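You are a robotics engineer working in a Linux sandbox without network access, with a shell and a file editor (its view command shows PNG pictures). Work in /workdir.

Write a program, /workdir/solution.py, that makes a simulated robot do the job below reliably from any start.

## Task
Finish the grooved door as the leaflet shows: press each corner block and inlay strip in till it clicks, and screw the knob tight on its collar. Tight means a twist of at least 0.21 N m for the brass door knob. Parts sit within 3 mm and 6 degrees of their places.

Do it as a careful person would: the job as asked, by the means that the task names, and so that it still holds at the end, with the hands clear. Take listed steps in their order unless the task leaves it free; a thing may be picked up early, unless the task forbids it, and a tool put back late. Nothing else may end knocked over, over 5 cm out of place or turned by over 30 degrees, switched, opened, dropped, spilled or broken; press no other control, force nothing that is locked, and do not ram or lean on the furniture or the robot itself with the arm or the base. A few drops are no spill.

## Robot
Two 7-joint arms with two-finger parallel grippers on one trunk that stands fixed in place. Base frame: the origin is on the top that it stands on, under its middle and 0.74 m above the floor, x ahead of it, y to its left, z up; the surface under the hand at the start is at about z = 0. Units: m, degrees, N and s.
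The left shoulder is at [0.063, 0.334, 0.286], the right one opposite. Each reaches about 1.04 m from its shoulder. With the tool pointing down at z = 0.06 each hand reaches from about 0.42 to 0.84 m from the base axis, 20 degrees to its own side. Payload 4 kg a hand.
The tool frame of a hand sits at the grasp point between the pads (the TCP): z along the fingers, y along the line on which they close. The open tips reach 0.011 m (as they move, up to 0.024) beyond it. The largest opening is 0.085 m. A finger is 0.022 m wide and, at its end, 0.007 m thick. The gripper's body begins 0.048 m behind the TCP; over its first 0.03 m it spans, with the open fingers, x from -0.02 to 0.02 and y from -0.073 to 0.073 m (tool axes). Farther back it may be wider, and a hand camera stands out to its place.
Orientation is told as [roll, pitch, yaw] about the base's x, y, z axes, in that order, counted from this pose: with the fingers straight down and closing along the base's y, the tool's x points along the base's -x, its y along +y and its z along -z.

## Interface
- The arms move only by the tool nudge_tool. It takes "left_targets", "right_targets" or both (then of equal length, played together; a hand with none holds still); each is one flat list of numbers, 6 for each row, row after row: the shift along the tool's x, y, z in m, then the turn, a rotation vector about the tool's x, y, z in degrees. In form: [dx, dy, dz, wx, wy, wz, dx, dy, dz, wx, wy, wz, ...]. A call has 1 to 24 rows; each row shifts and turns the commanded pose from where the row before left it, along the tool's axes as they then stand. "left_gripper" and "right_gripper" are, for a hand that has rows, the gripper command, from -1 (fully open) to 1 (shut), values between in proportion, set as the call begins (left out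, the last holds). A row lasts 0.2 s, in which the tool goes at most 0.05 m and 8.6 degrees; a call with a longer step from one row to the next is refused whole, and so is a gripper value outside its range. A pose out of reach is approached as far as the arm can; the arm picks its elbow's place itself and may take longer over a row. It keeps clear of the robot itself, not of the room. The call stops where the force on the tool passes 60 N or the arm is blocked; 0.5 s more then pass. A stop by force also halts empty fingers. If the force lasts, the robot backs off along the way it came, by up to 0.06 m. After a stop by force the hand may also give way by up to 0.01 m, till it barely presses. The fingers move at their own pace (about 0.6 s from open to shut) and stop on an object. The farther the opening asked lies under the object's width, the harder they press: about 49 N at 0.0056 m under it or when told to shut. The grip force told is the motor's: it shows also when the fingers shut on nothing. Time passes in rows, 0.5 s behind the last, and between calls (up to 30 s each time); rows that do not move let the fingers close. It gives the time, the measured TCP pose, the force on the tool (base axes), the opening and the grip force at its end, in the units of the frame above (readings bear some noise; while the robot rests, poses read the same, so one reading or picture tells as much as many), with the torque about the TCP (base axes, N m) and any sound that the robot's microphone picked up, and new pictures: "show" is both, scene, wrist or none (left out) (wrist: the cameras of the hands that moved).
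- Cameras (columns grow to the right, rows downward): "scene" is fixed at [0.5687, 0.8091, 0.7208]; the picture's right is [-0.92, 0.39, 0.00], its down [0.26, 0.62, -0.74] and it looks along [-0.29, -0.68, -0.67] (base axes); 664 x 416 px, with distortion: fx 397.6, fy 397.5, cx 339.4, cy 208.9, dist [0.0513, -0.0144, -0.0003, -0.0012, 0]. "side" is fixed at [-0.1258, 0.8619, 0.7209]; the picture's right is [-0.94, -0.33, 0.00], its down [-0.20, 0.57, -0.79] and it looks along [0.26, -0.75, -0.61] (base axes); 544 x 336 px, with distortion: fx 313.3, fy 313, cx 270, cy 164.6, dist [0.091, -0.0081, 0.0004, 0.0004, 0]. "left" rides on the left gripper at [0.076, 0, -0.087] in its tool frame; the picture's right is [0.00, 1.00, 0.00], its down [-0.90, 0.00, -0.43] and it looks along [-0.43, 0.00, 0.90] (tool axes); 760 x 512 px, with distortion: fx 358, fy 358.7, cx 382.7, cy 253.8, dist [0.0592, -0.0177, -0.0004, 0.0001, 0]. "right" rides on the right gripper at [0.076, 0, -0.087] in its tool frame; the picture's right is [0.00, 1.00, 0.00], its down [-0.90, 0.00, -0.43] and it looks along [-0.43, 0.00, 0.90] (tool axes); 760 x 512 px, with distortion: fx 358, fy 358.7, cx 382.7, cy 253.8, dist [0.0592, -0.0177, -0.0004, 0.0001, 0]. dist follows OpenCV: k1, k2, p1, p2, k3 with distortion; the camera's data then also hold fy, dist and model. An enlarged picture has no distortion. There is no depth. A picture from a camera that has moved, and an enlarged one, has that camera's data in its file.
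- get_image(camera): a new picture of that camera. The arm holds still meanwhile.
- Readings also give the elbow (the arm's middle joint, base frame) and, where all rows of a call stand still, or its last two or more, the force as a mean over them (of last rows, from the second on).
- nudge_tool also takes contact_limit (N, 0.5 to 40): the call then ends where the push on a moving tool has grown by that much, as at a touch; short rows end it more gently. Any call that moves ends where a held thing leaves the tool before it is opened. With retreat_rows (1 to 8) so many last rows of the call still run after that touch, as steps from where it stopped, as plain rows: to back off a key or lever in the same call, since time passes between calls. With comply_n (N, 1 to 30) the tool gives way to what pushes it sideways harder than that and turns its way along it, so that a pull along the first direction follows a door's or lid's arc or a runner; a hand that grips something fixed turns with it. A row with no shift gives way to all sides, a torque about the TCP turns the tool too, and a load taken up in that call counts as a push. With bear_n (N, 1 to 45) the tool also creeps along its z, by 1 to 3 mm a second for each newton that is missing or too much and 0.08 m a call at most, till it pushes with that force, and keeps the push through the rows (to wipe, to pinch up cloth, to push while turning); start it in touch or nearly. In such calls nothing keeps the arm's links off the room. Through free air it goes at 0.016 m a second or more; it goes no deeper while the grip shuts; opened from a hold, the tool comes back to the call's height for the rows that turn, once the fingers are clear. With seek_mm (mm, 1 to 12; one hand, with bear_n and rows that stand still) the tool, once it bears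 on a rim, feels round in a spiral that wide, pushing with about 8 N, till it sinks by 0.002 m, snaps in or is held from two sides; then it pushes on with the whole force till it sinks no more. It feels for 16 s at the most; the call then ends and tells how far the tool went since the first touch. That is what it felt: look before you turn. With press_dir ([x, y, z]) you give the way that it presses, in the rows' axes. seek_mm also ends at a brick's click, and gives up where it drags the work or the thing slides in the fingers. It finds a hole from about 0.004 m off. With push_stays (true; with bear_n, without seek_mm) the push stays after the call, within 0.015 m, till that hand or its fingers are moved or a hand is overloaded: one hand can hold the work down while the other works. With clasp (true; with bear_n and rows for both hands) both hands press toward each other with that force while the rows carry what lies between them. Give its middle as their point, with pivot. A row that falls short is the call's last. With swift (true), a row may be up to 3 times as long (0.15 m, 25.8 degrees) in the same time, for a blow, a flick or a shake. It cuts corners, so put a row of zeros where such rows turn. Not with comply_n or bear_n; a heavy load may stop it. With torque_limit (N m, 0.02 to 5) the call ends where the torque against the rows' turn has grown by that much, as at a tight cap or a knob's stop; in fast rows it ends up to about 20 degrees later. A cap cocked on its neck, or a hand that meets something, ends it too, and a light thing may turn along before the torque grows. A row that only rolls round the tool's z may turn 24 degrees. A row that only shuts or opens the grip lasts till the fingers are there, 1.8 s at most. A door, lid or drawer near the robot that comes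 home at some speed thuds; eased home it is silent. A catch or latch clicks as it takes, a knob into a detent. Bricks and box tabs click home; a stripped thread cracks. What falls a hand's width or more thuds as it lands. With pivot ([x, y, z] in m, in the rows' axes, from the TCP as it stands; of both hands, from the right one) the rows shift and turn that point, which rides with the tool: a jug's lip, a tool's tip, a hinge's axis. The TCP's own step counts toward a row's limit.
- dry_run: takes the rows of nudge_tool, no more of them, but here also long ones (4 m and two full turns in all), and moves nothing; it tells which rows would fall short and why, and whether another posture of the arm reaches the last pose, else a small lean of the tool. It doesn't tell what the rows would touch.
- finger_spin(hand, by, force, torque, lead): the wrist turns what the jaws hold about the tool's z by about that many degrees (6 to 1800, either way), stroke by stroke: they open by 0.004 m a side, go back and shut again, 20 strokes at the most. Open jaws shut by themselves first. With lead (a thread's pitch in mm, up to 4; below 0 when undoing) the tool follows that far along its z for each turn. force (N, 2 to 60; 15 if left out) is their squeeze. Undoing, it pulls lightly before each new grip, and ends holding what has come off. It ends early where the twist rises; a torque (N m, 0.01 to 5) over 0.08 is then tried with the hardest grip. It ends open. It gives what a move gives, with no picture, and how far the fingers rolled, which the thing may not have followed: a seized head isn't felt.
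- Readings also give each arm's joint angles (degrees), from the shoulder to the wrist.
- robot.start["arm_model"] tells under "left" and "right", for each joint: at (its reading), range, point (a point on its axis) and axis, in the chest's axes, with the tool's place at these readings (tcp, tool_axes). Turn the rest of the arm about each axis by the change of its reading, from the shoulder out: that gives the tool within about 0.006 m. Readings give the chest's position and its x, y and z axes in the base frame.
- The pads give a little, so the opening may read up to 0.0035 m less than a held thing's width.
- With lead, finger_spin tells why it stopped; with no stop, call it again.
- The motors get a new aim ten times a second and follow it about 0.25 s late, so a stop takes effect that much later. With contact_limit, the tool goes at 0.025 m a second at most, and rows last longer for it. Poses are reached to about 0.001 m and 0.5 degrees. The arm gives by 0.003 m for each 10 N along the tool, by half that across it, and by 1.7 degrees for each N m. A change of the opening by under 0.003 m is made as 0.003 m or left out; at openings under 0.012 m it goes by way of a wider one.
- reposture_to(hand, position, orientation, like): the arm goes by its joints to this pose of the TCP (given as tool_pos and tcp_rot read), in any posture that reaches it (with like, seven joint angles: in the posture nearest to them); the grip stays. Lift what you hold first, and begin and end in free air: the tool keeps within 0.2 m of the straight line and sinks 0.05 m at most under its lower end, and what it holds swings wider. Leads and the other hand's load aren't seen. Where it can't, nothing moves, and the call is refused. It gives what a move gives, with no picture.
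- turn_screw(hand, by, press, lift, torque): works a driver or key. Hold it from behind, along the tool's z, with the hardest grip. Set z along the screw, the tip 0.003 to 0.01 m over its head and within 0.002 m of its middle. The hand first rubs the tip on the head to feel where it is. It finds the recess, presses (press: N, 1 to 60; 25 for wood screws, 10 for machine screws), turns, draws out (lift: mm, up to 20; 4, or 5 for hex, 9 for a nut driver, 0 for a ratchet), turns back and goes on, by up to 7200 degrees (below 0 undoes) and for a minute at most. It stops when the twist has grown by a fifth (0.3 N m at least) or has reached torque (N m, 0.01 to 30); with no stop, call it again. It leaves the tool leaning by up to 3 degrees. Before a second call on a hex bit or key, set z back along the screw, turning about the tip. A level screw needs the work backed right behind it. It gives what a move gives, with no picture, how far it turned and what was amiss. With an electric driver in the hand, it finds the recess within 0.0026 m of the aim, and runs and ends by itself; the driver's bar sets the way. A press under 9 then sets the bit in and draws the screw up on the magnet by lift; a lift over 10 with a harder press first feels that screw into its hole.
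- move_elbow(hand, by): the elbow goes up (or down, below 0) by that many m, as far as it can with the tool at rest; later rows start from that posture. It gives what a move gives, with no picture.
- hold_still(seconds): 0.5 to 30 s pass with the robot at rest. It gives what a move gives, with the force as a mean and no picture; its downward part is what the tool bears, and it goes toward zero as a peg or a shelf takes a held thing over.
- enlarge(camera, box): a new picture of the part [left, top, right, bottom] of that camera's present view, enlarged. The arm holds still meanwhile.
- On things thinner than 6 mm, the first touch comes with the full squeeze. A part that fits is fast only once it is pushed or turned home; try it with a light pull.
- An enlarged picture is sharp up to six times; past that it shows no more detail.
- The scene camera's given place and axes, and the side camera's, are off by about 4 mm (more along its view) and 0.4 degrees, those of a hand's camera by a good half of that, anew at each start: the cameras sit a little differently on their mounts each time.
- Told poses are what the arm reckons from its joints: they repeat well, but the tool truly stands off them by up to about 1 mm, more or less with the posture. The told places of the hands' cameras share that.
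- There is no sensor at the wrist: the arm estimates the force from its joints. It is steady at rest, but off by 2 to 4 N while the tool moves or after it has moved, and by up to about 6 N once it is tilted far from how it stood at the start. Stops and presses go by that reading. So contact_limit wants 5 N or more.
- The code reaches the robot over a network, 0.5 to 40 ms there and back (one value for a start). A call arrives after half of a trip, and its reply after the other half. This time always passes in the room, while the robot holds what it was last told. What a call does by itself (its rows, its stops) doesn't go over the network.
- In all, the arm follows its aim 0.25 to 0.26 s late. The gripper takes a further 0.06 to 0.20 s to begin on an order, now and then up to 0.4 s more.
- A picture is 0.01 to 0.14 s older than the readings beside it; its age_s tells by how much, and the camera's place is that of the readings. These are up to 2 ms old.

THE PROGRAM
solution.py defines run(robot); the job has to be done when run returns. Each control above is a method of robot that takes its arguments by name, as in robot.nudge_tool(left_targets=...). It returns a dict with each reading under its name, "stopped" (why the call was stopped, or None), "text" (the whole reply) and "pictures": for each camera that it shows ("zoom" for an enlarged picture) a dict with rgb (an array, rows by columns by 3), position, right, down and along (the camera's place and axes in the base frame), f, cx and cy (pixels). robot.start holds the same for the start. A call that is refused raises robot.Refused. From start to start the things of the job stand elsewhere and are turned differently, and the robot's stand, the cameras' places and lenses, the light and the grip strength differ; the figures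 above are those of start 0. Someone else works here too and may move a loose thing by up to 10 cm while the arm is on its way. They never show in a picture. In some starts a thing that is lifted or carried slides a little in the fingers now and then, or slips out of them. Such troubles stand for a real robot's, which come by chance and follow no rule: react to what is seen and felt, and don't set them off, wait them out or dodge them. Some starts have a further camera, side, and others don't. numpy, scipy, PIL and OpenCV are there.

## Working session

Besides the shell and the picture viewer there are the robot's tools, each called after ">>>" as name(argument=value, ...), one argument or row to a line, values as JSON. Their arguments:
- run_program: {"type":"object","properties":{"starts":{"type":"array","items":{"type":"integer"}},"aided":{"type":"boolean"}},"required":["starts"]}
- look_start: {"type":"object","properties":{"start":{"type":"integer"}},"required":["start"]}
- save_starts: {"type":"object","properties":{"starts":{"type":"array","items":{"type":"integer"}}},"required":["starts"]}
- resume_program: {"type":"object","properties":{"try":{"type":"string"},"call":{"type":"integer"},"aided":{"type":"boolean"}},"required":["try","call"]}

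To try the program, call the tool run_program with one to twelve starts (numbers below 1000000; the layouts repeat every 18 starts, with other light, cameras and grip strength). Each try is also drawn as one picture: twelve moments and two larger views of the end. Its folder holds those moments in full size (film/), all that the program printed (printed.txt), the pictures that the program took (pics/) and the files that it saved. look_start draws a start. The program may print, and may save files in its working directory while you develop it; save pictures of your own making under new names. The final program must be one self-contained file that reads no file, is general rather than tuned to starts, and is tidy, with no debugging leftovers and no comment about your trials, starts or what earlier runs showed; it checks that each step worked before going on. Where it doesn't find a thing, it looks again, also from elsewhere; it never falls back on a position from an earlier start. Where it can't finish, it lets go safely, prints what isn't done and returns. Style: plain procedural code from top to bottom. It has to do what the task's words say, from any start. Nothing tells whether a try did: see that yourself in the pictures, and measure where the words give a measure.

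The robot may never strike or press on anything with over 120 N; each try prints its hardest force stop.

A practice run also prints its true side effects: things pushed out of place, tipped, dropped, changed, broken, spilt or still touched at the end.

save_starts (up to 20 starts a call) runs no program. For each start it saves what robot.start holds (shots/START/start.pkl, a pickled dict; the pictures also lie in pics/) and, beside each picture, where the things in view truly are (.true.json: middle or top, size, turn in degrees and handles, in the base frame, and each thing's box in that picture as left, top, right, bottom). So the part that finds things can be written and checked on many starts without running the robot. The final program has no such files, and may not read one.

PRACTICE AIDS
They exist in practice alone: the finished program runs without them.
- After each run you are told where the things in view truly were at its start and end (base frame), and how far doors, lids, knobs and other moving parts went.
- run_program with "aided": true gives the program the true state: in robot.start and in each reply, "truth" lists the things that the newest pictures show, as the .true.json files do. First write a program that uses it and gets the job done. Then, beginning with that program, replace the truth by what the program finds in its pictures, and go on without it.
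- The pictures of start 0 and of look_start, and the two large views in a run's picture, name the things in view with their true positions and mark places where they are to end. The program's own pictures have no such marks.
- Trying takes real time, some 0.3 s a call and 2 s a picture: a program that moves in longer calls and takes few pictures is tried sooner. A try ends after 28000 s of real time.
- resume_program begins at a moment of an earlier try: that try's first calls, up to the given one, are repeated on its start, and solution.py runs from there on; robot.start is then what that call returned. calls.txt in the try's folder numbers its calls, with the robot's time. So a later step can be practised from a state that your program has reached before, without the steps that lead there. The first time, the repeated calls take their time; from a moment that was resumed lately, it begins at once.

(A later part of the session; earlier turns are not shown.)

```bash
cd /workdir/dev/src; cat 00_head.py 10_geometry.py 20_things.py 30_arms.py
```

```text
"""Finish the grooved door: corner blocks, inlay strips, collar and knob, in the leaflet's order.

Lengths are in metres, angles in degrees and forces in newtons. A pose is a 4x4 matrix in the base frame.
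A part's own frame has its origin in the middle of its underside, z up through its head and x along its length.
"""
from itertools import combinations, product
from types import SimpleNamespace

import cv2
import numpy as np
from numpy.linalg import inv, norm
from scipy.spatial import ConvexHull
from scipy.spatial.distance import cdist
from scipy.spatial.transform import Rotation

HANDS = ("left", "right")
OTHER = {"left": "right", "right": "left"}
X, Y, Z = np.eye(3)

# What the robot knows at the moment; run() fills it.
S = SimpleNamespace()


class Trouble(Exception):
    """A step did not work out; the caller looks again and tries anew."""


# ---------------------------------------------------------------- geometry

def shift(x=0.0, y=0.0, z=0.0):
    pose = np.eye(4)
    pose[:3, 3] = x, y, z
    return pose


def turn(axis, degrees):
    pose = np.eye(4)
    pose[:3, :3] = Rotation.from_rotvec(np.asarray(axis) * degrees, degrees=True).as_matrix()
    return pose


def twist(step):
    """The pose that a shift and a rotation vector lead to."""
    return shift(*step[:3]) @ turn(np.asarray(step[3:]), 1.0)


def step_between(start, end):
    """The shift and rotation vector from one pose to another, in the axes of the first."""
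    change = inv(start) @ end
    return np.r_[change[:3, 3], Rotation.from_matrix(change[:3, :3]).as_rotvec(degrees=True)]


def place(pose, points):
    return np.asarray(points) @ pose[:3, :3].T + pose[:3, 3]


def lean(axis):
    """Angle between a direction and straight up."""
    return np.degrees(np.arccos(np.clip(axis[2], -1, 1)))


def heading(axis):
    return np.degrees(np.arctan2(axis[1], axis[0]))


def stack(*levels):
    """Corners of a solid given as rectangles (z, half length, half width)."""
    return np.array([(sx * hx, sy * hy, z) for z, hx, hy in levels for sx in (-1, 1) for sy in (-1, 1)])


def lathe(*levels, sides=24):
    """Corners of a solid given as circles (z, radius)."""
    angles = np.arange(sides) * 2 * np.pi / sides
    return np.array([(r * np.cos(a), r * np.sin(a), z) for z, r in levels for a in angles])


def box(xs, ys, zs):
    return np.array(list(product(xs, ys, zs)), float)


def solid(corners):
    """The bounding planes of a convex solid, as rows (outward normal, offset)."""
    planes = ConvexHull(corners).equations
    repeated = np.triu(np.abs(planes[:, None] - planes).max(2) < 1e-6, 1).any(0)
    return planes[~repeated]


def moved(pose, solids):
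    return [planes @ inv(pose) for planes in solids]


def distance_to(solids, points):
    """Distance from each point to the nearest solid, never too large, and below zero inside."""
    nearest = np.full(points.shape[:-1], np.inf)
    for planes in solids:
        nearest = np.minimum(nearest, (points @ planes[:, :3].T + planes[:, 3]).max(-1))
    return nearest


def hidden(solids, points, eye, margin=0.0):
    """Which points a solid, grown by the margin, hides from the eye."""
    result = np.zeros(len(points), bool)
    for planes in solids:
        at_point = points @ planes[:, :3].T + planes[:, 3] - margin
        at_eye = planes[:, :3] @ eye + planes[:, 3] - margin
        crossing = at_point / (at_point - at_eye + 1e-12)
        enters = np.where(at_point > 0, np.where(at_eye > 0, 2.0, crossing), 0.0).max(1)
        leaves = np.where((at_point <= 0) & (at_eye > 0), crossing, 1.0).min(1)
        result |= enters < leaves
    return result


def make_shape(*pieces, lines=(), spacing=0.0015, most=12):
    """A thing made of convex pieces and of lines on upward faces, with sample points along its edges."""
    solids = [solid(corners) for corners in pieces]
    edges = [(np.array(a, float), np.array(b, float), Z, Z) for a, b in lines]
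    for corners, planes in zip(pieces, solids):
        touching = np.abs(corners @ planes[:, :3].T + planes[:, 3]) < 1e-7
        for i, j in combinations(range(len(planes)), 2):
            ends = corners[touching[:, i] & touching[:, j]]
            if len(ends) == 2:
                edges.append((ends[0], ends[1], planes[i, :3], planes[j, :3]))
    samples = []
    for a, b, face, next_face in edges:
        count = int(np.clip(norm(b - a) / spacing, 1, most))
        if 0.9 < face @ next_face < 0.9999:
            count = min(count, 3)
        samples += [(a + (b - a) * (k + 0.5) / count, (b - a) / norm(b - a), face, next_face) for k in range(count)]
    points, tangents, faces, next_faces = np.array(samples).transpose(1, 0, 2)
    bend = (faces * next_faces).sum(1)
    corners = np.vstack(pieces) if pieces else points
    return SimpleNamespace(solids=solids, points=points, tangents=tangents, faces=faces, next_faces=next_faces,
                           smooth=(bend > 0.9) & (bend < 0.9999), corners=corners,
                           middle=(corners.min(0) + corners.max(0)) / 2)


def rectangle(x, y, z, hx, hy):
    corners = [(x - hx, y - hy, z), (x + hx, y - hy, z), (x + hx, y + hy, z), (x - hx, y + hy, z)]
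    return list(zip(corners, corners[1:] + corners[:1]))


def circle(z, radius):
    corners = lathe((z, radius), sides=12)
    return list(zip(corners, np.roll(corners, 1, 0)))


# ---------------------------------------------------------------- the things of the job

TENON = 0.006
HEAD_TOP = 0.016
DOOR_TOP = 0.018
BOARD_TOP = 0.012
STUD_TOP = 0.036
STRIP_LENGTH = {"long strip": 0.215, "short strip": 0.111, "brass strip": 0.150}


def inlay_shape(hx, hy, tenon_x, tenon_y):
    """A chamfered head on a chamfered tenon or tongue."""
    head = stack((TENON, hx, hy), (0.014, hx, hy), (HEAD_TOP, hx - 0.002, hy - 0.002))
    tenon = stack((0, tenon_x - 0.0015, tenon_y - 0.0015), (0.0015, tenon_x, tenon_y), (TENON, tenon_x, tenon_y))
    return make_shape(head, tenon)


SHAPES = {kind: inlay_shape(length / 2, 0.006, length / 2 - 0.002, 0.0025) for kind, length in STRIP_LENGTH.items()}
SHAPES["block"] = inlay_shape(0.012, 0.012, 0.005, 0.005)
SHAPES["collar"] = make_shape(lathe((0, 0.017), (0.008, 0.017)), lines=circle(0.008, 0.0034))
SHAPES["knob"] = make_shape(lathe((0.016, 0.015), (0.026, 0.015), (0.030, 0.011)), lathe((0, 0.008), (0.016, 0.008)))

# Where the parts belong, in the leaflet's order, in the door's frame (on the table under its middle, stud towards -y).
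SEATS = ([("block", shift(x, y, DOOR_TOP - TENON)) for y in (-0.12, 0.12) for x in (0.068, -0.068)]
         + [("long strip", shift(x, 0, DOOR_TOP - TENON) @ turn(Z, 90)) for x in (0.068, -0.068)]
         + [("short strip", shift(0, y, DOOR_TOP - TENON)) for y in (-0.12, 0.12)]
         + [("brass strip", shift(0, 0, DOOR_TOP - TENON) @ turn(Z, 90)),
            ("collar", shift(0, -0.16, DOOR_TOP)), ("knob", shift(0, -0.16, DOOR_TOP + 0.008))])

DOOR = make_shape(lines=sum(
    [rectangle(0, 0, DOOR_TOP, 0.108, 0.19), rectangle(0, 0, DOOR_TOP, 0.0027, 0.0732)]
    + [rectangle(x, y, DOOR_TOP, 0.0052, 0.0052) for x in (-0.068, 0.068) for y in (-0.12, 0.12)]
    + [rectangle(x, 0, DOOR_TOP, 0.0027, 0.1057) for x in (-0.068, 0.068)]
    + [rectangle(0, y, DOOR_TOP, 0.0537, 0.0027) for y in (-0.12, 0.12)], []), spacing=0.003, most=30)
DOOR_SLAB = solid(stack((0, 0.108, 0.19), (DOOR_TOP, 0.108, 0.19)))
CLEATS = [solid(stack((0, 0.124, 0.058), (0.014, 0.124, 0.058))), solid(stack((0, 0.041, 0.206), (0.014, 0.041, 0.206)))]
STUD = solid(lathe((DOOR_TOP, 0.0033), (STUD_TOP, 0.0033), sides=8) + [0, -0.16, 0])
TABLE_X, TABLE_Y = (-0.38, 0.42), (-0.625, 0.625)
TABLE_TOP = np.array([[0, 0, 1.0, 0]])
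WALLS = [np.array([[-1.0, 0, 0, TABLE_X[1] + 0.01]]), np.array([[0, 1.0, 0, -TABLE_Y[0] + 0.01]])]

BOARDS = {"short board": make_shape(stack((0, 0.1275, 0.0525), (BOARD_TOP, 0.1275, 0.0525)), spacing=0.005, most=30),
          "long board": make_shape(stack((0, 0.115, 0.065), (BOARD_TOP, 0.115, 0.065)), spacing=0.005, most=30)}

# The leaflet leans back from its lower edge; its frame lies under the middle of that edge.
LEAFLET_FACE = np.array([(0, -0.21, 0.003), (0, 0.21, 0.003), (0.151, 0.21, 0.265), (0.151, -0.21, 0.265)])
LEAFLET = make_shape(lines=list(zip(LEAFLET_FACE, np.roll(LEAFLET_FACE, 1, 0))), spacing=0.005, most=40)
LEAFLET_BODY = solid(np.vstack([LEAFLET_FACE, LEAFLET_FACE[2:] + [0.008, 0, 0], box((0, 0.195), (-0.21, 0.21), [0])]))
LEAFLET_ZONE = solid(np.vstack([LEAFLET_FACE * [1, 1.8, 1], box((0, 0.4), (-0.38, 0.38), [0])]) + [0.12, 0, 0])

# The camera mast between the arms, in the base frame.
MAST = [solid(lathe((0, 0.053), (0.085, 0.053), sides=12)),
        solid(box((-0.12, 0.079), (-0.028, 0.028), (0.075, 0.105))),
        solid(np.vstack([lathe((0.1, 0.022), sides=8), lathe((0.74, 0.028), sides=8) + [-0.165, 0, 0]])),
        solid(box((-0.2, -0.03), (-0.06, 0.06), (0.72, 0.95)))]

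PAD_HALF_WIDTH = 0.011
PAD_LENGTH = 0.0375
WIDEST = 0.0852
CAMERA_MOUNT = shift(0.076, 0, -0.087) @ turn(Y, -25.5) @ turn(Z, 90)


def tip_depth(opening):
    """How far the finger tips reach beyond the TCP."""
    return np.sqrt(0.0575 ** 2 - (opening / 2 - 0.0055) ** 2) - 0.033


def finger_pieces(opening):
    """Corners of both fingers' pads, then of their backs and links, and of the palm, in the tool frame."""
    a, tip = opening / 2, tip_depth(opening)
    pad = box((-PAD_HALF_WIDTH, PAD_HALF_WIDTH), (a, a + 0.007), (tip - PAD_LENGTH, tip))
    back = [(0.009, a + 0.007, tip - 0.004), (0.009, a + 0.013, tip - 0.009), (0.009, a + 0.016, tip - 0.04),
            (0.009, a + 0.007, tip - 0.04)]
    link = [(0.0135, a, tip - 0.039), (0.0135, a + 0.028, tip - 0.036), (0.0135, a + 0.035, tip - 0.045),
            (0.02, a, tip - 0.062), (0.02, 0.065 + a / 4, -0.064), (0.02, 0.005, -0.09), (0.02, 0.05 + a / 2, -0.095)]
    finger = [pad] + [np.vstack([piece, np.array(piece) * [-1, 1, 1]]) for piece in (back, link)]
    return [piece * [1, side, 1] for piece in finger for side in (1, -1)] + [box((-0.02, 0.02), (-0.04, 0.04), (-0.1, -0.046))]


# ---------------------------------------------------------------- the arms: reach and clearance

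DOWN = turn(Y, 180)
SWIVELS = np.arange(-75, 76, 15.0)
WORK_FLOOR, TRAVEL_FLOOR = np.array([[0, 0, 1.0, -0.012]]), np.array([[0, 0, 1.0, -0.04]])
NO_SPHERES = np.zeros((0, 4))

# Spheres round the links, as (joint, next joint, share of the way, radius), and round the hand, as (x, y, z, radius).
LINK_SPHERES = np.array([(0, 1, s, 0.05) for s in (-1.0, -0.6, -0.2, 0.2, 0.6, 1.0)]
                        + [(1, 3, s, 0.052) for s in np.linspace(0.12, 1, 8)]
                        + [(3, 5, s, 0.047) for s in np.linspace(0.17, 1, 6)]
                        + [(5, 6, s, 0.044) for s in (0.25, 0.5, 0.75, 1.0)])
TRUNK_SPHERES = 12
HAND_SPHERES = np.array([(0, 0, -0.118, 0.042), (0.083, 0, -0.097, 0.025), (-0.04, 0, -0.1, 0.028),
                         (0.058, -0.025, -0.151, 0.028), (0.058, 0.025, -0.151, 0.028),
                         (0, -0.047, -0.07, 0.028), (0, 0, -0.072, 0.029), (0, 0.047, -0.07, 0.028)])


def read_arm(start, hand):
    """The arm with all joints at zero, where it stands straight up and its axes are z and y in turn."""
    model = start["arm_model"][hand]
    points = np.array(model["point"] + [model["tcp"]]) + start["chest position"]
    axes = np.vstack([model["axis"], model["tool_axes"]])
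    for joint, angle in enumerate(model["at"]):
        back = turn(axes[joint] / norm(axes[joint]), -angle)
        points[joint + 1:] = place(back, points[joint + 1:] - points[joint]) + points[joint]
        axes[joint + 1:] = place(back, axes[joint + 1:])
    limits = np.array(model["range"], float) + np.outer([5, 5, 5, 2, 5, 4, 8], [1, -1])
    limits[[3, 5], 0] = 14, 12
    return SimpleNamespace(points=points, signs=np.round(axes[:7].sum(1)), tool=np.round(axes[7:].T), limits=limits)


def spin(axis, radians):
    return Rotation.from_rotvec(np.outer(np.nan_to_num(radians), axis)).as_matrix()


def forward(hand, joints):
    """The joints' places and the tool's pose for each row of joint angles."""
    arm = S.arms[hand]
    angles = np.radians(np.atleast_2d(joints)) * arm.signs
    points, axes = [np.tile(arm.points[0], (len(angles), 1))], np.eye(3)
    for joint in range(7):
        axes = axes @ spin(Y if joint % 2 else Z, angles[:, joint])
        points.append(points[-1] + axes @ (arm.points[joint + 1] - arm.points[joint]))
    tools = np.tile(np.eye(4), (len(angles), 1, 1))
    tools[:, :3, :3], tools[:, :3, 3] = axes @ arm.tool, points[-1]
    return np.stack(points, 1), tools


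def inverse(hand, pose):
    """Joint angles with the elbow up for each swivel of the third joint; NaN where that is out of reach."""
    arm = S.arms[hand]
    points = arm.points
    upper, fore, wrist_to_tool = np.diff(points[[1, 3, 5, 7], 2])
    out, back = np.diff(points[[0, 2, 5], 1])
    wrist = pose[:3, 3] - wrist_to_tool * pose[:3, 2] - [*points[0, :2], points[1, 2]]
    a3 = np.radians(SWIVELS) * arm.signs[2]
    cosine, sine = 2 * upper * fore, 2 * out * fore * np.sin(a3)
    rest = wrist @ wrist - out ** 2 - back ** 2 - upper ** 2 - fore ** 2 - 2 * out * back * np.cos(a3)
    with np.errstate(invalid="ignore"):
        a4 = np.arctan2(sine, cosine) + np.arccos(rest / np.hypot(cosine, sine))
        ahead = fore * np.sin(a4) * np.cos(a3) - back * np.sin(a3)
        aside = out + fore * np.sin(a4) * np.sin(a3) + back * np.cos(a3)
        radial = np.sqrt(wrist[0] ** 2 + wrist[1] ** 2 - aside ** 2)
    a2 = np.arctan2(radial, wrist[2]) - np.arctan2(ahead, upper + fore * np.cos(a4))
    a1 = np.arctan2(wrist[1], wrist[0]) - np.arctan2(aside, radial)
    left = (spin(Z, a1) @ spin(Y, a2) @ spin(Z, a3) @ spin(Y, a4)).transpose(0, 2, 1) @ pose[:3, :3] @ arm.tool.T
    a5, a7 = np.arctan2(left[:, 1, 2], left[:, 0, 2]), np.arctan2(left[:, 2, 1], -left[:, 2, 0])
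    a6 = np.arccos(np.clip(left[:, 2, 2], -1, 1))
    joints = (np.degrees(np.stack([a1, a2, a3, a4, a5, a6, a7], 1)) * arm.signs + 180) % 360 - 180
    joints[~((joints >= arm.limits[:, 0]) & (joints <= arm.limits[:, 1])).all(1)] = np.nan
    return joints


def follow(hand, joints, poses):
    """The postures that the arm takes when its tool is led through close poses: it turns its joints as little as it can."""
    postures = []
    for pose in poses:
        for share in (0.5, 1.0):
            tools = forward(hand, joints + np.eye(8, 7, -1) * 0.01)[1]
            changes = inv(tools[0]) @ tools[1:]
            jacobian = np.c_[changes[:, :3, 3], np.degrees(changes[:, [2, 0, 1], [1, 2, 0]])].T / 0.01
            joints = joints + share * np.linalg.pinv(jacobian) @ step_between(tools[0], pose)
        postures.append(joints)
    return np.array(postures)


def poses_through(start, poses, stride=0.048):
    """Poses a row apart that lead from the start through the given ones in straight lines."""
    result = []
    for pose in poses:
        step = step_between(start, pose)
        count = max(1, int(np.ceil(max(norm(step[:3]) / stride, norm(step[3:]) / 8.4))))
        result += [start @ twist(step * (k + 1) / count) for k in range(count)]
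        start = pose
    return result


def spheres(hand, joints, extra=NO_SPHERES):
    """Centres and radii of the spheres round an arm, its hand, and extra spheres in the tool frame."""
    points, tools = forward(hand, joints)
    first, second = LINK_SPHERES[:, :2].astype(int).T
    links = points[:, first] + (points[:, second] - points[:, first]) * LINK_SPHERES[:, 2:3]
    local = np.vstack([HAND_SPHERES, extra])
    carried = local[:, :3] @ tools[:, :3, :3].transpose(0, 2, 1) + tools[:, None, :3, 3]
    return np.concatenate([links, carried], 1), np.r_[LINK_SPHERES[:, 3], local[:, 3]]


def finger_spheres(opening, load=None):
    """Spheres round the fingers and the part that they hold."""
    a, tip = opening / 2, tip_depth(opening)
    result = [(0, side * (a + out), tip - back, radius) for side in (-1, 1)
              for out, back, radius in ((0.004, 0.008, 0.014), (0.006, 0.027, 0.015), (0.016, 0.048, 0.022))]
    if load:
        half = STRIP_LENGTH.get(load.kind, 0) / 2
        along = SHAPES[load.kind].middle + np.outer(np.linspace(-half, half, 1 + int(half / 0.011)), X)
        result += [(*point, 0.011 if half else 0.02) for point in place(load.grip, along)]
    return np.array(result)


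def finger_points(opening):
    """Points on the fingers' outsides, in the tool frame, for close work."""
    profile = [(0, 0), (0, 0.004), (0, 0.009), (0, 0.015), (0.0035, 0), (0.0068, 0), (0.0075, 0.004), (0.0125, 0.009),
               (0.0135, 0.015), (0.0145, 0.023), (0.016, 0.033), (0.028, 0.036), (0.035, 0.045)]
    return np.array([(x * (PAD_HALF_WIDTH if out < 0.008 or back > 0.035 else 0.009), side * (opening / 2 + out),
                      tip_depth(opening) - back) for x in np.linspace(-1, 1, 7) for out, back in profile for side in (-1, 1)])


def tall_things():
    return MAST + S.leaflet + moved(S.door, WALLS)


def trunks():
    return [solid(lathe((0, 0.048), (0.3, 0.048), sides=12) + S.arms[hand].points[0] * [1, 1, 0]) for hand in HANDS]


def board_solids():
    return [planes for board in S.boards for planes in moved(board.pose, BOARDS[board.kind].solids)]


def things_near(point, but=None, reach=0.2):
    """The solids near a place that fingers have to keep off."""
    solids = [TABLE_TOP] + moved(S.door, [DOOR_SLAB, STUD] + CLEATS) + board_solids() + tall_things() + trunks()
    for part in S.loose + S.seated:
        if part is not but:
            solids += moved(part.pose, SHAPES[part.kind].solids)
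    return [planes for planes in solids if distance_to([planes], point[None])[0] < reach]


def arm_solids(hand):
    """Rough solids round an arm and its hand, for telling what they hide from a camera."""
    points = forward(hand, joints_of(hand))[0][0]
    ends = [points[0] * [1, 1, 0], points[1], points[3], points[5], points[7] + (points[6] - points[7]) * 0.6]
    ball = lathe((-0.055, 0.03), (-0.02, 0.06), (0.02, 0.06), (0.055, 0.03), sides=6)
    fingers = moved(tool_pose(hand), [solid(piece) for piece in finger_pieces(opening_of(hand))])
    return [solid(np.vstack([a + ball, b + ball])) for a, b in zip(ends, ends[1:])] + fingers


def clearance(hand, joints, extra=NO_SPHERES, floor=WORK_FLOOR, beside=None):
    """For each row of joint angles, the least gap between the arm and tall things, the floor, itself and the other arm.

    The other arm is taken as it stands, or in the posture given as beside.
    """
    centres, radii = spheres(hand, joints, extra)
    other = OTHER[hand]
    if beside:
        theirs, their_radii = spheres(other, beside.joints, finger_spheres(0.016))
    else:
        theirs, their_radii = spheres(other, joints_of(other), finger_spheres(opening_of(other), S.load[other]))
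    gaps = distance_to(tall_things() + [floor], centres[:, 6:]) - radii[6:]
    between = cdist(centres[:, 6:].reshape(-1, 3), theirs[0]) - their_radii
    outer = len(LINK_SPHERES) - 4
    within = (norm(centres[:, outer:, None] - centres[:, None, :TRUNK_SPHERES], axis=-1)
              - radii[outer:, None] - radii[:TRUNK_SPHERES])
    return np.minimum(np.minimum(gaps, between.min(1).reshape(gaps.shape) - radii[6:]).min(1), within.min((1, 2)))


def best_posture(hand, poses, extra=NO_SPHERES, floor=WORK_FLOOR, beside=None):
    """The easiest posture that carries the tool through all the poses, with its cost; None if there is none.

    The other arm is taken to be parked, or in the posture given as beside.
    """
    joints = np.array([inverse(hand, pose) for pose in poses])
    usable = (np.abs(np.diff(joints, axis=0, prepend=joints[:1])) < 90).all((0, 2))
    if not usable.any():
        return None
    joints = joints[:, usable]
    gap = clearance(hand, joints.reshape(-1, 7), extra, floor, beside or S.parking[OTHER[hand]]).reshape(len(poses), -1).min(0)
    limits = S.arms[hand].limits
    room = np.minimum(joints - limits[:, 0], limits[:, 1] - joints).min(0)
    cost = (np.maximum(0, 1 - room / [20, 20, 20, 8, 20, 15, 20]).sum(1) + (joints[0, :, 2] / 60) ** 2
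            + 2 * np.maximum(0, 1 - gap / 0.03) + np.abs(joints[0] - joints_of(hand)).max(1) / 250)
    cost[gap < 0.008] = np.inf
    best = cost.argmin()
    if np.isfinite(cost[best]):
        return SimpleNamespace(hand=hand, joints=joints[0, best], cost=cost[best], poses=poses, gap=gap[best])


def cheapest(choices):
    return min(filter(None, choices), key=lambda choice: choice.cost, default=None)


def joint_line(start, end, degrees=2.5):
    return np.linspace(start, end, 2 + int(np.abs(end - start).max() / degrees))


def off_table(points):
    """How far points lie outside the part of the table from which a fallen thing can be picked up."""
    x, y, _ = place(inv(S.door), points).T
    behind_leaflet = 0.015 - distance_to(S.leaflet, points * [1, 1, 0] + [-0.12, 0, 0.001])
    return np.max([TABLE_X[0] - x, x - TABLE_X[1], TABLE_Y[0] - y, y - TABLE_Y[1], behind_leaflet - 0.04], axis=0)


def passage_check(hand, goal):
    """A test whether postures on the way to the goal leave enough room; less will do close to a narrow start or goal."""
    extra = finger_spheres(opening_of(hand), S.load[hand])
    ends = np.array([joints_of(hand), goal])
    end_gaps = clearance(hand, ends, extra, TRAVEL_FLOOR) - 0.003
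    end_places = forward(hand, ends)[0][:, -1]

    def leaves_room(postures):
        places = forward(hand, postures)[0][:, -1]
        from_ends = norm(places[:, None] - end_places, axis=-1)
        if S.load[hand] and (off_table(places) > np.maximum(off_table(end_places).max() + 0.01, -0.04)).any():
            return False
        needed = np.minimum(0.025, (end_gaps + 0.15 * from_ends).min(1))
        return (clearance(hand, postures, extra, TRAVEL_FLOOR) >= needed).all()

    return leaves_room


def plan_route(hand, goal):
    """Postures to go through, by straight lines in the joints, that keep the arm and its load clear of everything."""
    start, leaves_room = joints_of(hand), passage_check(hand, goal)

    def is_clear(a, b):
        return leaves_room(joint_line(a, b))

    if is_clear(start, goal):
        return [goal]
    random = np.random.default_rng(0)
    limits = S.arms[hand].limits
    routes, from_start, to_goal = [], [], []
    for attempt in range(500):
        noise = random.normal(size=7) * [1, 1, 0.2, 1, 0.5, 0.7, 1] * min(45, 8 + attempt / 5)
        via = np.clip(start + (goal - start) * random.random() + noise, *limits.T)
        if not leaves_room(via):
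            continue
        leaves, arrives = is_clear(start, via), is_clear(via, goal)
        if leaves and arrives:
            routes.append([via, goal])
        elif leaves:
            from_start.append(via)
            routes += [[via, later, goal] for later in to_goal[-3:] if is_clear(via, later)]
        elif arrives:
            to_goal.append(via)
            routes += [[earlier, via, goal] for earlier in from_start[-3:] if is_clear(earlier, via)]
        if len(routes) >= 6:
            break
    if not routes:
        raise Trouble("no clear way for the %s arm" % hand)
    return min(routes, key=lambda route: np.abs(np.diff([start] + route, axis=0)).sum())
```

```bash
cd /workdir/dev/src; cat 40_motion.py 50_vision.py
```

```text
# ---------------------------------------------------------------- moving

def tool_pose(hand):
    pose = shift(*S.reading[hand + "_tool_pos"])
    pose[:3, :3] = Rotation.from_euler("xyz", S.reading[hand + "_tcp_rot"], degrees=True).as_matrix()
    return pose @ DOWN


def joints_of(hand):
    return np.array(S.reading[hand + "_joint angles"], float)


def opening_of(hand):
    return float(np.clip(S.reading[hand + "_grip_width"], 0, WIDEST))


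def force_on(hand):
    return np.array(S.reading[hand + "_force"], float)


def command(control, **arguments):
    """Runs one of the robot's controls, keeps its readings and counts the snaps heard."""
    try:
        S.reading = getattr(S.robot, control)(**arguments)
    except S.robot.Refused as refusal:
        raise Trouble("%s was refused: %s" % (control, refusal))
    S.snaps += sum(line.count("snap") for line in S.reading["text"].splitlines() if line.startswith("heard"))
    return S.reading


def nudge(hand, rows, **options):
    """Plays rows of steps; tells whether a stop ended them."""
    for first in range(0, len(rows), 24):
        flat = [float(value) for row in rows[first:first + 24] for value in row]
        if command("nudge_tool", **{hand + "_targets": flat}, **options)["stopped"]:
            return True
    return False


def rows_through(hand, poses, stride=0.048):
    """Rows that take the tool from where it is through the poses, in straight lines."""
    poses = [tool_pose(hand)] + poses_through(tool_pose(hand), poses, stride)
    return [step_between(a, b) for a, b in zip(poses, poses[1:])]


def is_at(hand, pose, distance, angle):
    error = step_between(tool_pose(hand), pose)
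    return norm(error[:3]) <= distance and norm(error[3:]) <= angle


def move_through(hand, poses, stride=0.048, **options):
    """Straight moves that must not be stopped."""
    if nudge(hand, rows_through(hand, poses, stride), **options):
        raise Trouble("the %s hand was stopped: %s" % (hand, S.reading["stopped"]))


def move(hand, pose, stride=0.03, **options):
    move_through(hand, [pose], stride, **options)


def move_exactly(hand, pose, distance=0.0007, angle=0.4):
    for _ in range(4):
        if is_at(hand, pose, distance, angle):
            return
        move(hand, pose)
    if not is_at(hand, pose, 0.004, 2):
        raise Trouble("the %s hand did not get to its place" % hand)


def rise(hand, height):
    """Lifts the tool straight up, also when it was pressing."""
    goal = shift(0, 0, height) @ tool_pose(hand)
    move(hand, goal, 0.015)
    if goal[2, 3] - tool_pose(hand)[2, 3] > 0.004:
        move(hand, goal)


def check_load(hand):
    if S.load[hand] and opening_of(hand) < S.load[hand].width - 0.006:
        raise Trouble("the %s slipped out of the fingers" % S.load[hand].kind)


def back_off():
    """After a mishap: notes what the hands still hold, and draws them away from whatever they are at."""
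    command("hold_still", seconds=1)
    for hand in HANDS:
        if S.load[hand] and opening_of(hand) < S.load[hand].width - 0.006:
            S.load[hand] = None
    for hand in sorted(HANDS, key=lambda hand: bool(S.load[hand])):
        if tool_pose(hand)[2, 3] < 0.075:
            nudge(hand, rows_through(hand, [shift(0, 0, 0.045) @ tool_pose(hand)], 0.015))
        elif not S.load[hand] and norm(tool_pose(hand)[:3, 3] - tool_pose(OTHER[hand])[:3, 3]) < 0.2:
            nudge(hand, [np.array([0, 0, -0.015, 0, 0, 0])] * 3)


def set_opening(hand, opening):
    """Opens or shuts the fingers, and waits until they rest."""
    for _ in range(3):
        before = opening_of(hand)
        if abs(before - opening) < 0.0012:
            return
        nudge(hand, [np.zeros(6)], **{hand + "_gripper": float(np.clip(1 - 2 * opening / WIDEST, -1, 1))})
        if abs(opening_of(hand) - before) < 0.0003:
            return


def take_posture(hand, joints):
    pose = forward(hand, joints)[1][0]
    angles = Rotation.from_matrix((pose @ DOWN)[:3, :3]).as_euler("xyz", degrees=True)
    reading = command("reposture_to", hand=hand, position=pose[:3, 3].tolist(), orientation=angles.tolist(),
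                      like=joints.tolist())
    if reading["stopped"]:
        raise Trouble("the %s hand was stopped: %s" % (hand, reading["stopped"]))


def travel(posture):
    """Takes an arm through free air to a posture: by rows where they lead it well, else by its joints."""
    hand = posture.hand
    route = [joints_of(hand)] + plan_route(hand, posture.joints)
    poses = []
    for start, end in zip(route, route[1:]):
        fine = forward(hand, np.linspace(start, end, 13))[1]
        steps = np.array([step_between(a, b) for a, b in zip(fine, fine[1:])])
        count = int(np.ceil(12 * max(norm(steps[:, :3], axis=1).max() / 0.044, norm(steps[:, 3:], axis=1).max() / 7.8)))
        poses += list(forward(hand, np.linspace(start, end, max(count, 1) + 1))[1][1:])
    postures = follow(hand, route[0], poses + poses_through(poses[-1], posture.poses))
    way, work = postures[:len(poses)], postures[len(poses):]
    low, high = S.arms[hand].limits.T
    if ((postures > np.minimum(low, route[0] - 1)) & (postures < np.maximum(high, route[0] + 1))).all() \
            and np.abs(way[-1] - posture.joints).max() < 60 and passage_check(hand, posture.joints)(way) \
            and clearance(hand, work).min() > min(posture.gap, 0.02) - 0.003:
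        move_through(hand, poses)
    else:
        for start, end in zip(route, route[1:]):
            for joints in joint_line(start, end, 90)[1:]:
                take_posture(hand, joints)
    move_exactly(hand, posture.poses[0], 0.004, 2)


def find_parking(hand):
    """A posture well out to the arm's own side."""
    outwards = 1 if hand == "left" else -1
    for bearing, height in product((60, 45, 30, 15, 0, -15), (0.2, 0.34)):
        pose = shift(*S.arms[hand].points[0, :2], height) @ turn(Z, outwards * bearing) @ shift(0.3) @ turn(Z, 180) @ DOWN
        joints = inverse(hand, pose)[len(SWIVELS) // 2]
        centres, radii = spheres(hand, joints, finger_spheres(WIDEST))
        if np.isfinite(joints).all() and (distance_to(tall_things(), centres[0]) - radii).min() > 0.03:
            return SimpleNamespace(hand=hand, joints=joints, poses=[pose], gap=0.03)
    return SimpleNamespace(hand=hand, joints=joints_of(hand), poses=[tool_pose(hand)], gap=0.0)


def is_parked(hand):
    return is_at(hand, S.parking[hand].poses[0], 0.02, 10)


def park(hand):
    if not is_parked(hand):
        travel(S.parking[hand])


def go_alone(posture):
    """Takes an arm to a posture, with the other one out of its way."""
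    park(OTHER[posture.hand])
    travel(posture)


# ---------------------------------------------------------------- pictures and fitting shapes to them

CELL = 0.002


def make_view(picture, hand=None):
    """A picture with its camera's pose, ready for measuring."""
    camera = np.eye(4)
    camera[:3] = np.column_stack([picture[key] for key in ("right", "down", "along", "position")])
    camera[:3, :3] = Rotation.from_matrix(camera[:3, :3]).as_matrix()
    rgb = np.asarray(picture["rgb"], np.float32)
    view = SimpleNamespace(rgb=rgb, tone=cv2.GaussianBlur(np.log(rgb + 30), (0, 0), 0.8), camera=camera, hand=hand,
                           focal=np.array([picture["f"], picture.get("fy", picture["f"])]),
                           centre=np.array([picture["cx"], picture["cy"]]) - 0.5,
                           distortion=np.array(picture.get("dist", np.zeros(5)), float))
    if hand:
        view.tool = tool_pose(hand)
        view.camera = view.tool @ S.mount[hand]
        own = arm_solids(hand)
        view.blockers = own[:2] + own[4:] + arm_solids(OTHER[hand]) + MAST
    else:
        view.blockers = arm_solids("left") + arm_solids("right") + MAST
    view.eye = view.camera[:3, 3]
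    return view


def project(view, points):
    """Pixels and depths of points."""
    local = (points - view.eye) @ view.camera[:3, :3]
    depth = np.maximum(local[..., 2], 1e-3)
    x, y = np.clip(local[..., 0] / depth, -2, 2), np.clip(local[..., 1] / depth, -2, 2)
    k1, k2, p1, p2, _ = view.distortion
    r2 = np.minimum(x * x + y * y, 2.5)
    radial = 1 + k1 * r2 + k2 * r2 * r2
    bent = np.stack([x * radial + 2 * p1 * x * y + p2 * (r2 + 2 * x * x),
                     y * radial + 2 * p2 * x * y + p1 * (r2 + 2 * y * y)], -1)
    return bent * view.focal + view.centre, depth


def in_picture(view, pixels, border=3):
    return ((pixels > border) & (pixels < np.array(view.rgb.shape[1::-1]) - 1 - border)).all(-1)


def sample(image, pixels):
    flat = pixels.reshape(len(pixels), -1, 2).astype(np.float32)
    values = cv2.remap(image, flat, None, cv2.INTER_LINEAR, borderMode=cv2.BORDER_REPLICATE)
    return values.reshape(pixels.shape[:-1] + image.shape[2:])


def visible_edges(shape, pose, view, blockers):
    """Points and directions of the shape's edges that the view can show."""
    eye = place(inv(pose), view.eye)
    sight = eye - shape.points
    front, next_front = (shape.faces * sight).sum(1) > 0, (shape.next_faces * sight).sum(1) > 0
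    points = place(pose, shape.points)
    keep = np.where(shape.smooth, front != next_front, front | next_front) & in_picture(view, project(view, points)[0])
    keep[keep] = ~hidden(shape.solids, shape.points[keep], eye, -5e-5)
    keep[keep] = ~hidden(blockers, points[keep], view.eye, 3e-4)
    return points[keep], shape.tangents[keep] @ pose[:3, :3].T


def nearby_edges(view, points, tangents, reach, count=6):
    """Searches across each model edge for edges in the picture.

    Gives the direction of the search in space, the offsets and strengths of what was found, and a pixel's size.
    """
    pixels, depth = project(view, points)
    along = project(view, points + 1e-4 * tangents)[0] - pixels
    along /= norm(along, axis=1, keepdims=True) + 1e-12
    across = along[:, ::-1] * [-1, 1]
    pixel_size = depth / view.focal[0]
    span = int(np.clip(reach / np.median(pixel_size), 4, 70))
    grid = (pixels[:, None, None] + np.arange(-span, span + 1)[:, None, None] * across[:, None, None]
            + np.array([-3, -1.5, 0, 1.5, 3])[:, None] * along[:, None, None])
    tones = sample(view.tone, grid)
    profile = tones.mean(2)
    slope = norm(profile[:, 2:] - profile[:, :-2], axis=-1) / 2
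    slant = norm(tones[:, 1:-1, -1] - tones[:, 1:-1, 0], axis=-1) / 6
    before, peak, after = slope[:, :-2], slope[:, 1:-1], slope[:, 2:]
    sharpness = np.where((peak > before) & (peak >= after), np.maximum(peak - slant[:, 1:-1], 0), 0)
    offsets = np.arange(2 - span, span - 1) + np.clip((before - after) / (2 * (before - 2 * peak + after) - 1e-9), -1, 1)
    best = np.argsort(-sharpness, 1)[:, :count]
    pad = ((0, 0), (0, count - best.shape[1]))
    sharpness = np.pad(np.take_along_axis(sharpness, best, 1), pad)
    offsets = np.pad(np.take_along_axis(offsets, best, 1), pad) * pixel_size[:, None]
    slope_of_ray = (((pixels - view.centre) / view.focal) * across).sum(1)
    direction = np.c_[across, -slope_of_ray] @ view.camera[:3, :3].T
    return direction, offsets, sharpness ** 2 / (sharpness ** 2 + 0.018 ** 2), pixel_size


def fit(shape, pose, views, spread, blurs, axes=None, blockers=()):
    """Moves a shape until its edges lie on edges in the views.

    spread holds the first guess's uncertainty in shifts along and turns about the axes; blurs are the stages'
    tolerances, from coarse to fine. The result tells the pose, which share of the visible edges was found, and a
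    score that grows with what was found and falls with what was missed.
    """
    axes = np.eye(3) if axes is None else axes[:3, :3]
    spread = np.maximum(np.r_[spread[:3], np.radians(spread[3:])], 1e-7)
    total = np.zeros(6)
    random = np.random.default_rng(0)
    for blur in blurs:
        middle = place(pose, shape.middle)
        found = []
        for view in views:
            points, tangents = visible_edges(shape, pose, view, view.blockers + list(blockers))
            if len(points):
                direction, *rest = nearby_edges(view, points, tangents, 5 * blur)
                found.append((np.c_[direction @ axes, np.cross(points - middle, direction) @ axes], *rest))
        if sum(len(each[0]) for each in found) < 8:
            return SimpleNamespace(pose=pose, share=0.0, score=0.0, count=0)
        lever, offsets, strength, pixel_size = (np.concatenate(each) for each in zip(*found))
        width = np.maximum(blur, 0.7 * pixel_size)[:, None]

        def closeness(expected):
            return strength * np.exp(-0.5 * ((offsets - expected[..., None]) / width) ** 2)

        trials = random.normal(size=(150, 6)) * np.minimum(spread, 2 * blur / (np.abs(lever).max(0) + 1e-9))
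        trials[0] = 0
        merit = closeness(trials @ lever.T).max(-1).sum(1) - (((trials + total) / spread) ** 2).sum(1)
        step = trials[merit.argmax()]
        for _ in range(5):
            weights = closeness(lever @ step) ** 2
            aim = (weights * offsets).sum(1) / (weights.sum(1) + 1e-9)
            trust = np.sqrt(weights.max(1)) / width[:, 0] ** 2
            step = np.linalg.solve(lever.T @ (lever * trust[:, None]) + np.diag(2 / spread ** 2),
                                   lever.T @ (trust * aim) - 2 * total / spread ** 2)
        total += step
        pose = shift(*(middle + axes @ step[:3])) @ turn(axes @ np.degrees(step[3:]), 1.0) @ shift(*-middle) @ pose
    support = closeness(lever @ step).max(-1)
    return SimpleNamespace(pose=pose, share=support.mean(), score=(support - 0.3).sum(), count=len(support))


def best_fit(shape, guesses, *arguments):
    return max((fit(shape, guess, *arguments) for guess in guesses), key=lambda result: result.score)


def slope_map(views, area, height, colour):
    """Which way a colour grows across a level area, as the views show it together; views from above count most."""
    xs, ys = (np.arange(low, high, CELL) for low, high in area)
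    points = np.stack(np.broadcast_arrays(xs[None], ys[:, None], height), -1)
    coarse = points[::4, ::4]
    slopes, weights = np.zeros((len(ys), len(xs), 2), np.float32), np.full((len(ys), len(xs), 1), 0.002, np.float32)
    for view in views:
        valid = in_picture(view, project(view, coarse)[0], 6)
        valid[valid] = ~hidden(view.blockers + S.leaflet, coarse[valid], view.eye, 0.002)
        if valid.any():
            steepness = (view.eye[2] - height) / norm(view.eye - coarse, axis=-1)
            weight = (cv2.erode(valid.astype(np.uint8), np.ones((2, 2))) * steepness ** 8).repeat(4, 0).repeat(4, 1)
            plan = cv2.GaussianBlur(sample(view.tone @ np.float32(colour), project(view, points)[0]), (0, 0), 0.9)
            slope = np.stack(np.gradient(plan)[::-1], -1)
            weight = weight[:len(ys), :len(xs), None]
            slopes += weight * slope / np.sqrt((slope ** 2).sum(-1, keepdims=True) + 0.03 ** 2)
            weights += weight
    return slopes / weights


def match_outline(views, area, height, colour, size, yaws, count=1):
    """The places in an area where a rectangle (two sizes) or a disc (one) stands out by its colour, the best first."""
    if len(size) == 1:
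        sides = [(normal, [normal * size[0] / 2]) for normal in lathe((0, 1), sides=16)]
    else:
        sides = [(sign * normal, (sign * normal / 2 + np.outer(np.linspace(-0.4, 0.4, samples), along)) * [*size, 0])
                 for sign in (-1, 1) for normal, along, samples in
                 ((X, Y, 3 + int(size[1] / 0.015)), (Y, X, 3 + int(size[0] / 0.015)))]
    slopes = slope_map(views, area, height, colour)
    rows, columns = slopes.shape[:2]
    reach = int(norm(size) / 2 / CELL) + 2
    slope_x, slope_y = (np.pad(slopes[..., k], reach) for k in (0, 1))
    best, best_yaw = np.full((rows, columns), -1, np.float32), np.zeros((rows, columns))
    for yaw in yaws:
        response, turned = np.zeros_like(best), turn(Z, yaw)
        for normal, points in sides:
            inwards = -place(turned, normal) / len(points) / len(sides)
            rise = cv2.addWeighted(slope_x, inwards[0], slope_y, inwards[1], 0)
            for column, row, _ in np.round(place(turned, points) / CELL).astype(int) + reach:
                response += rise[row:row + rows, column:column + columns]
        best_yaw[response > best] = yaw
        best = np.maximum(best, response)
    matches = []
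    for _ in range(count):
        row, column = np.unravel_index(best.argmax(), best.shape)
        pose = shift(area[0][0] + column * CELL, area[1][0] + row * CELL) @ turn(Z, best_yaw[row, column])
        matches.append(SimpleNamespace(pose=pose, height=height, response=float(best[row, column])))
        ends = place(pose, np.outer([-0.5, 0.5], X) * (size[0] - size[-1]))[:, :2] - [area[0][0], area[1][0]]
        cv2.line(best, *np.round(ends / CELL).astype(int).tolist(), -1.0, int(1.3 * size[-1] / CELL))
    return matches
```

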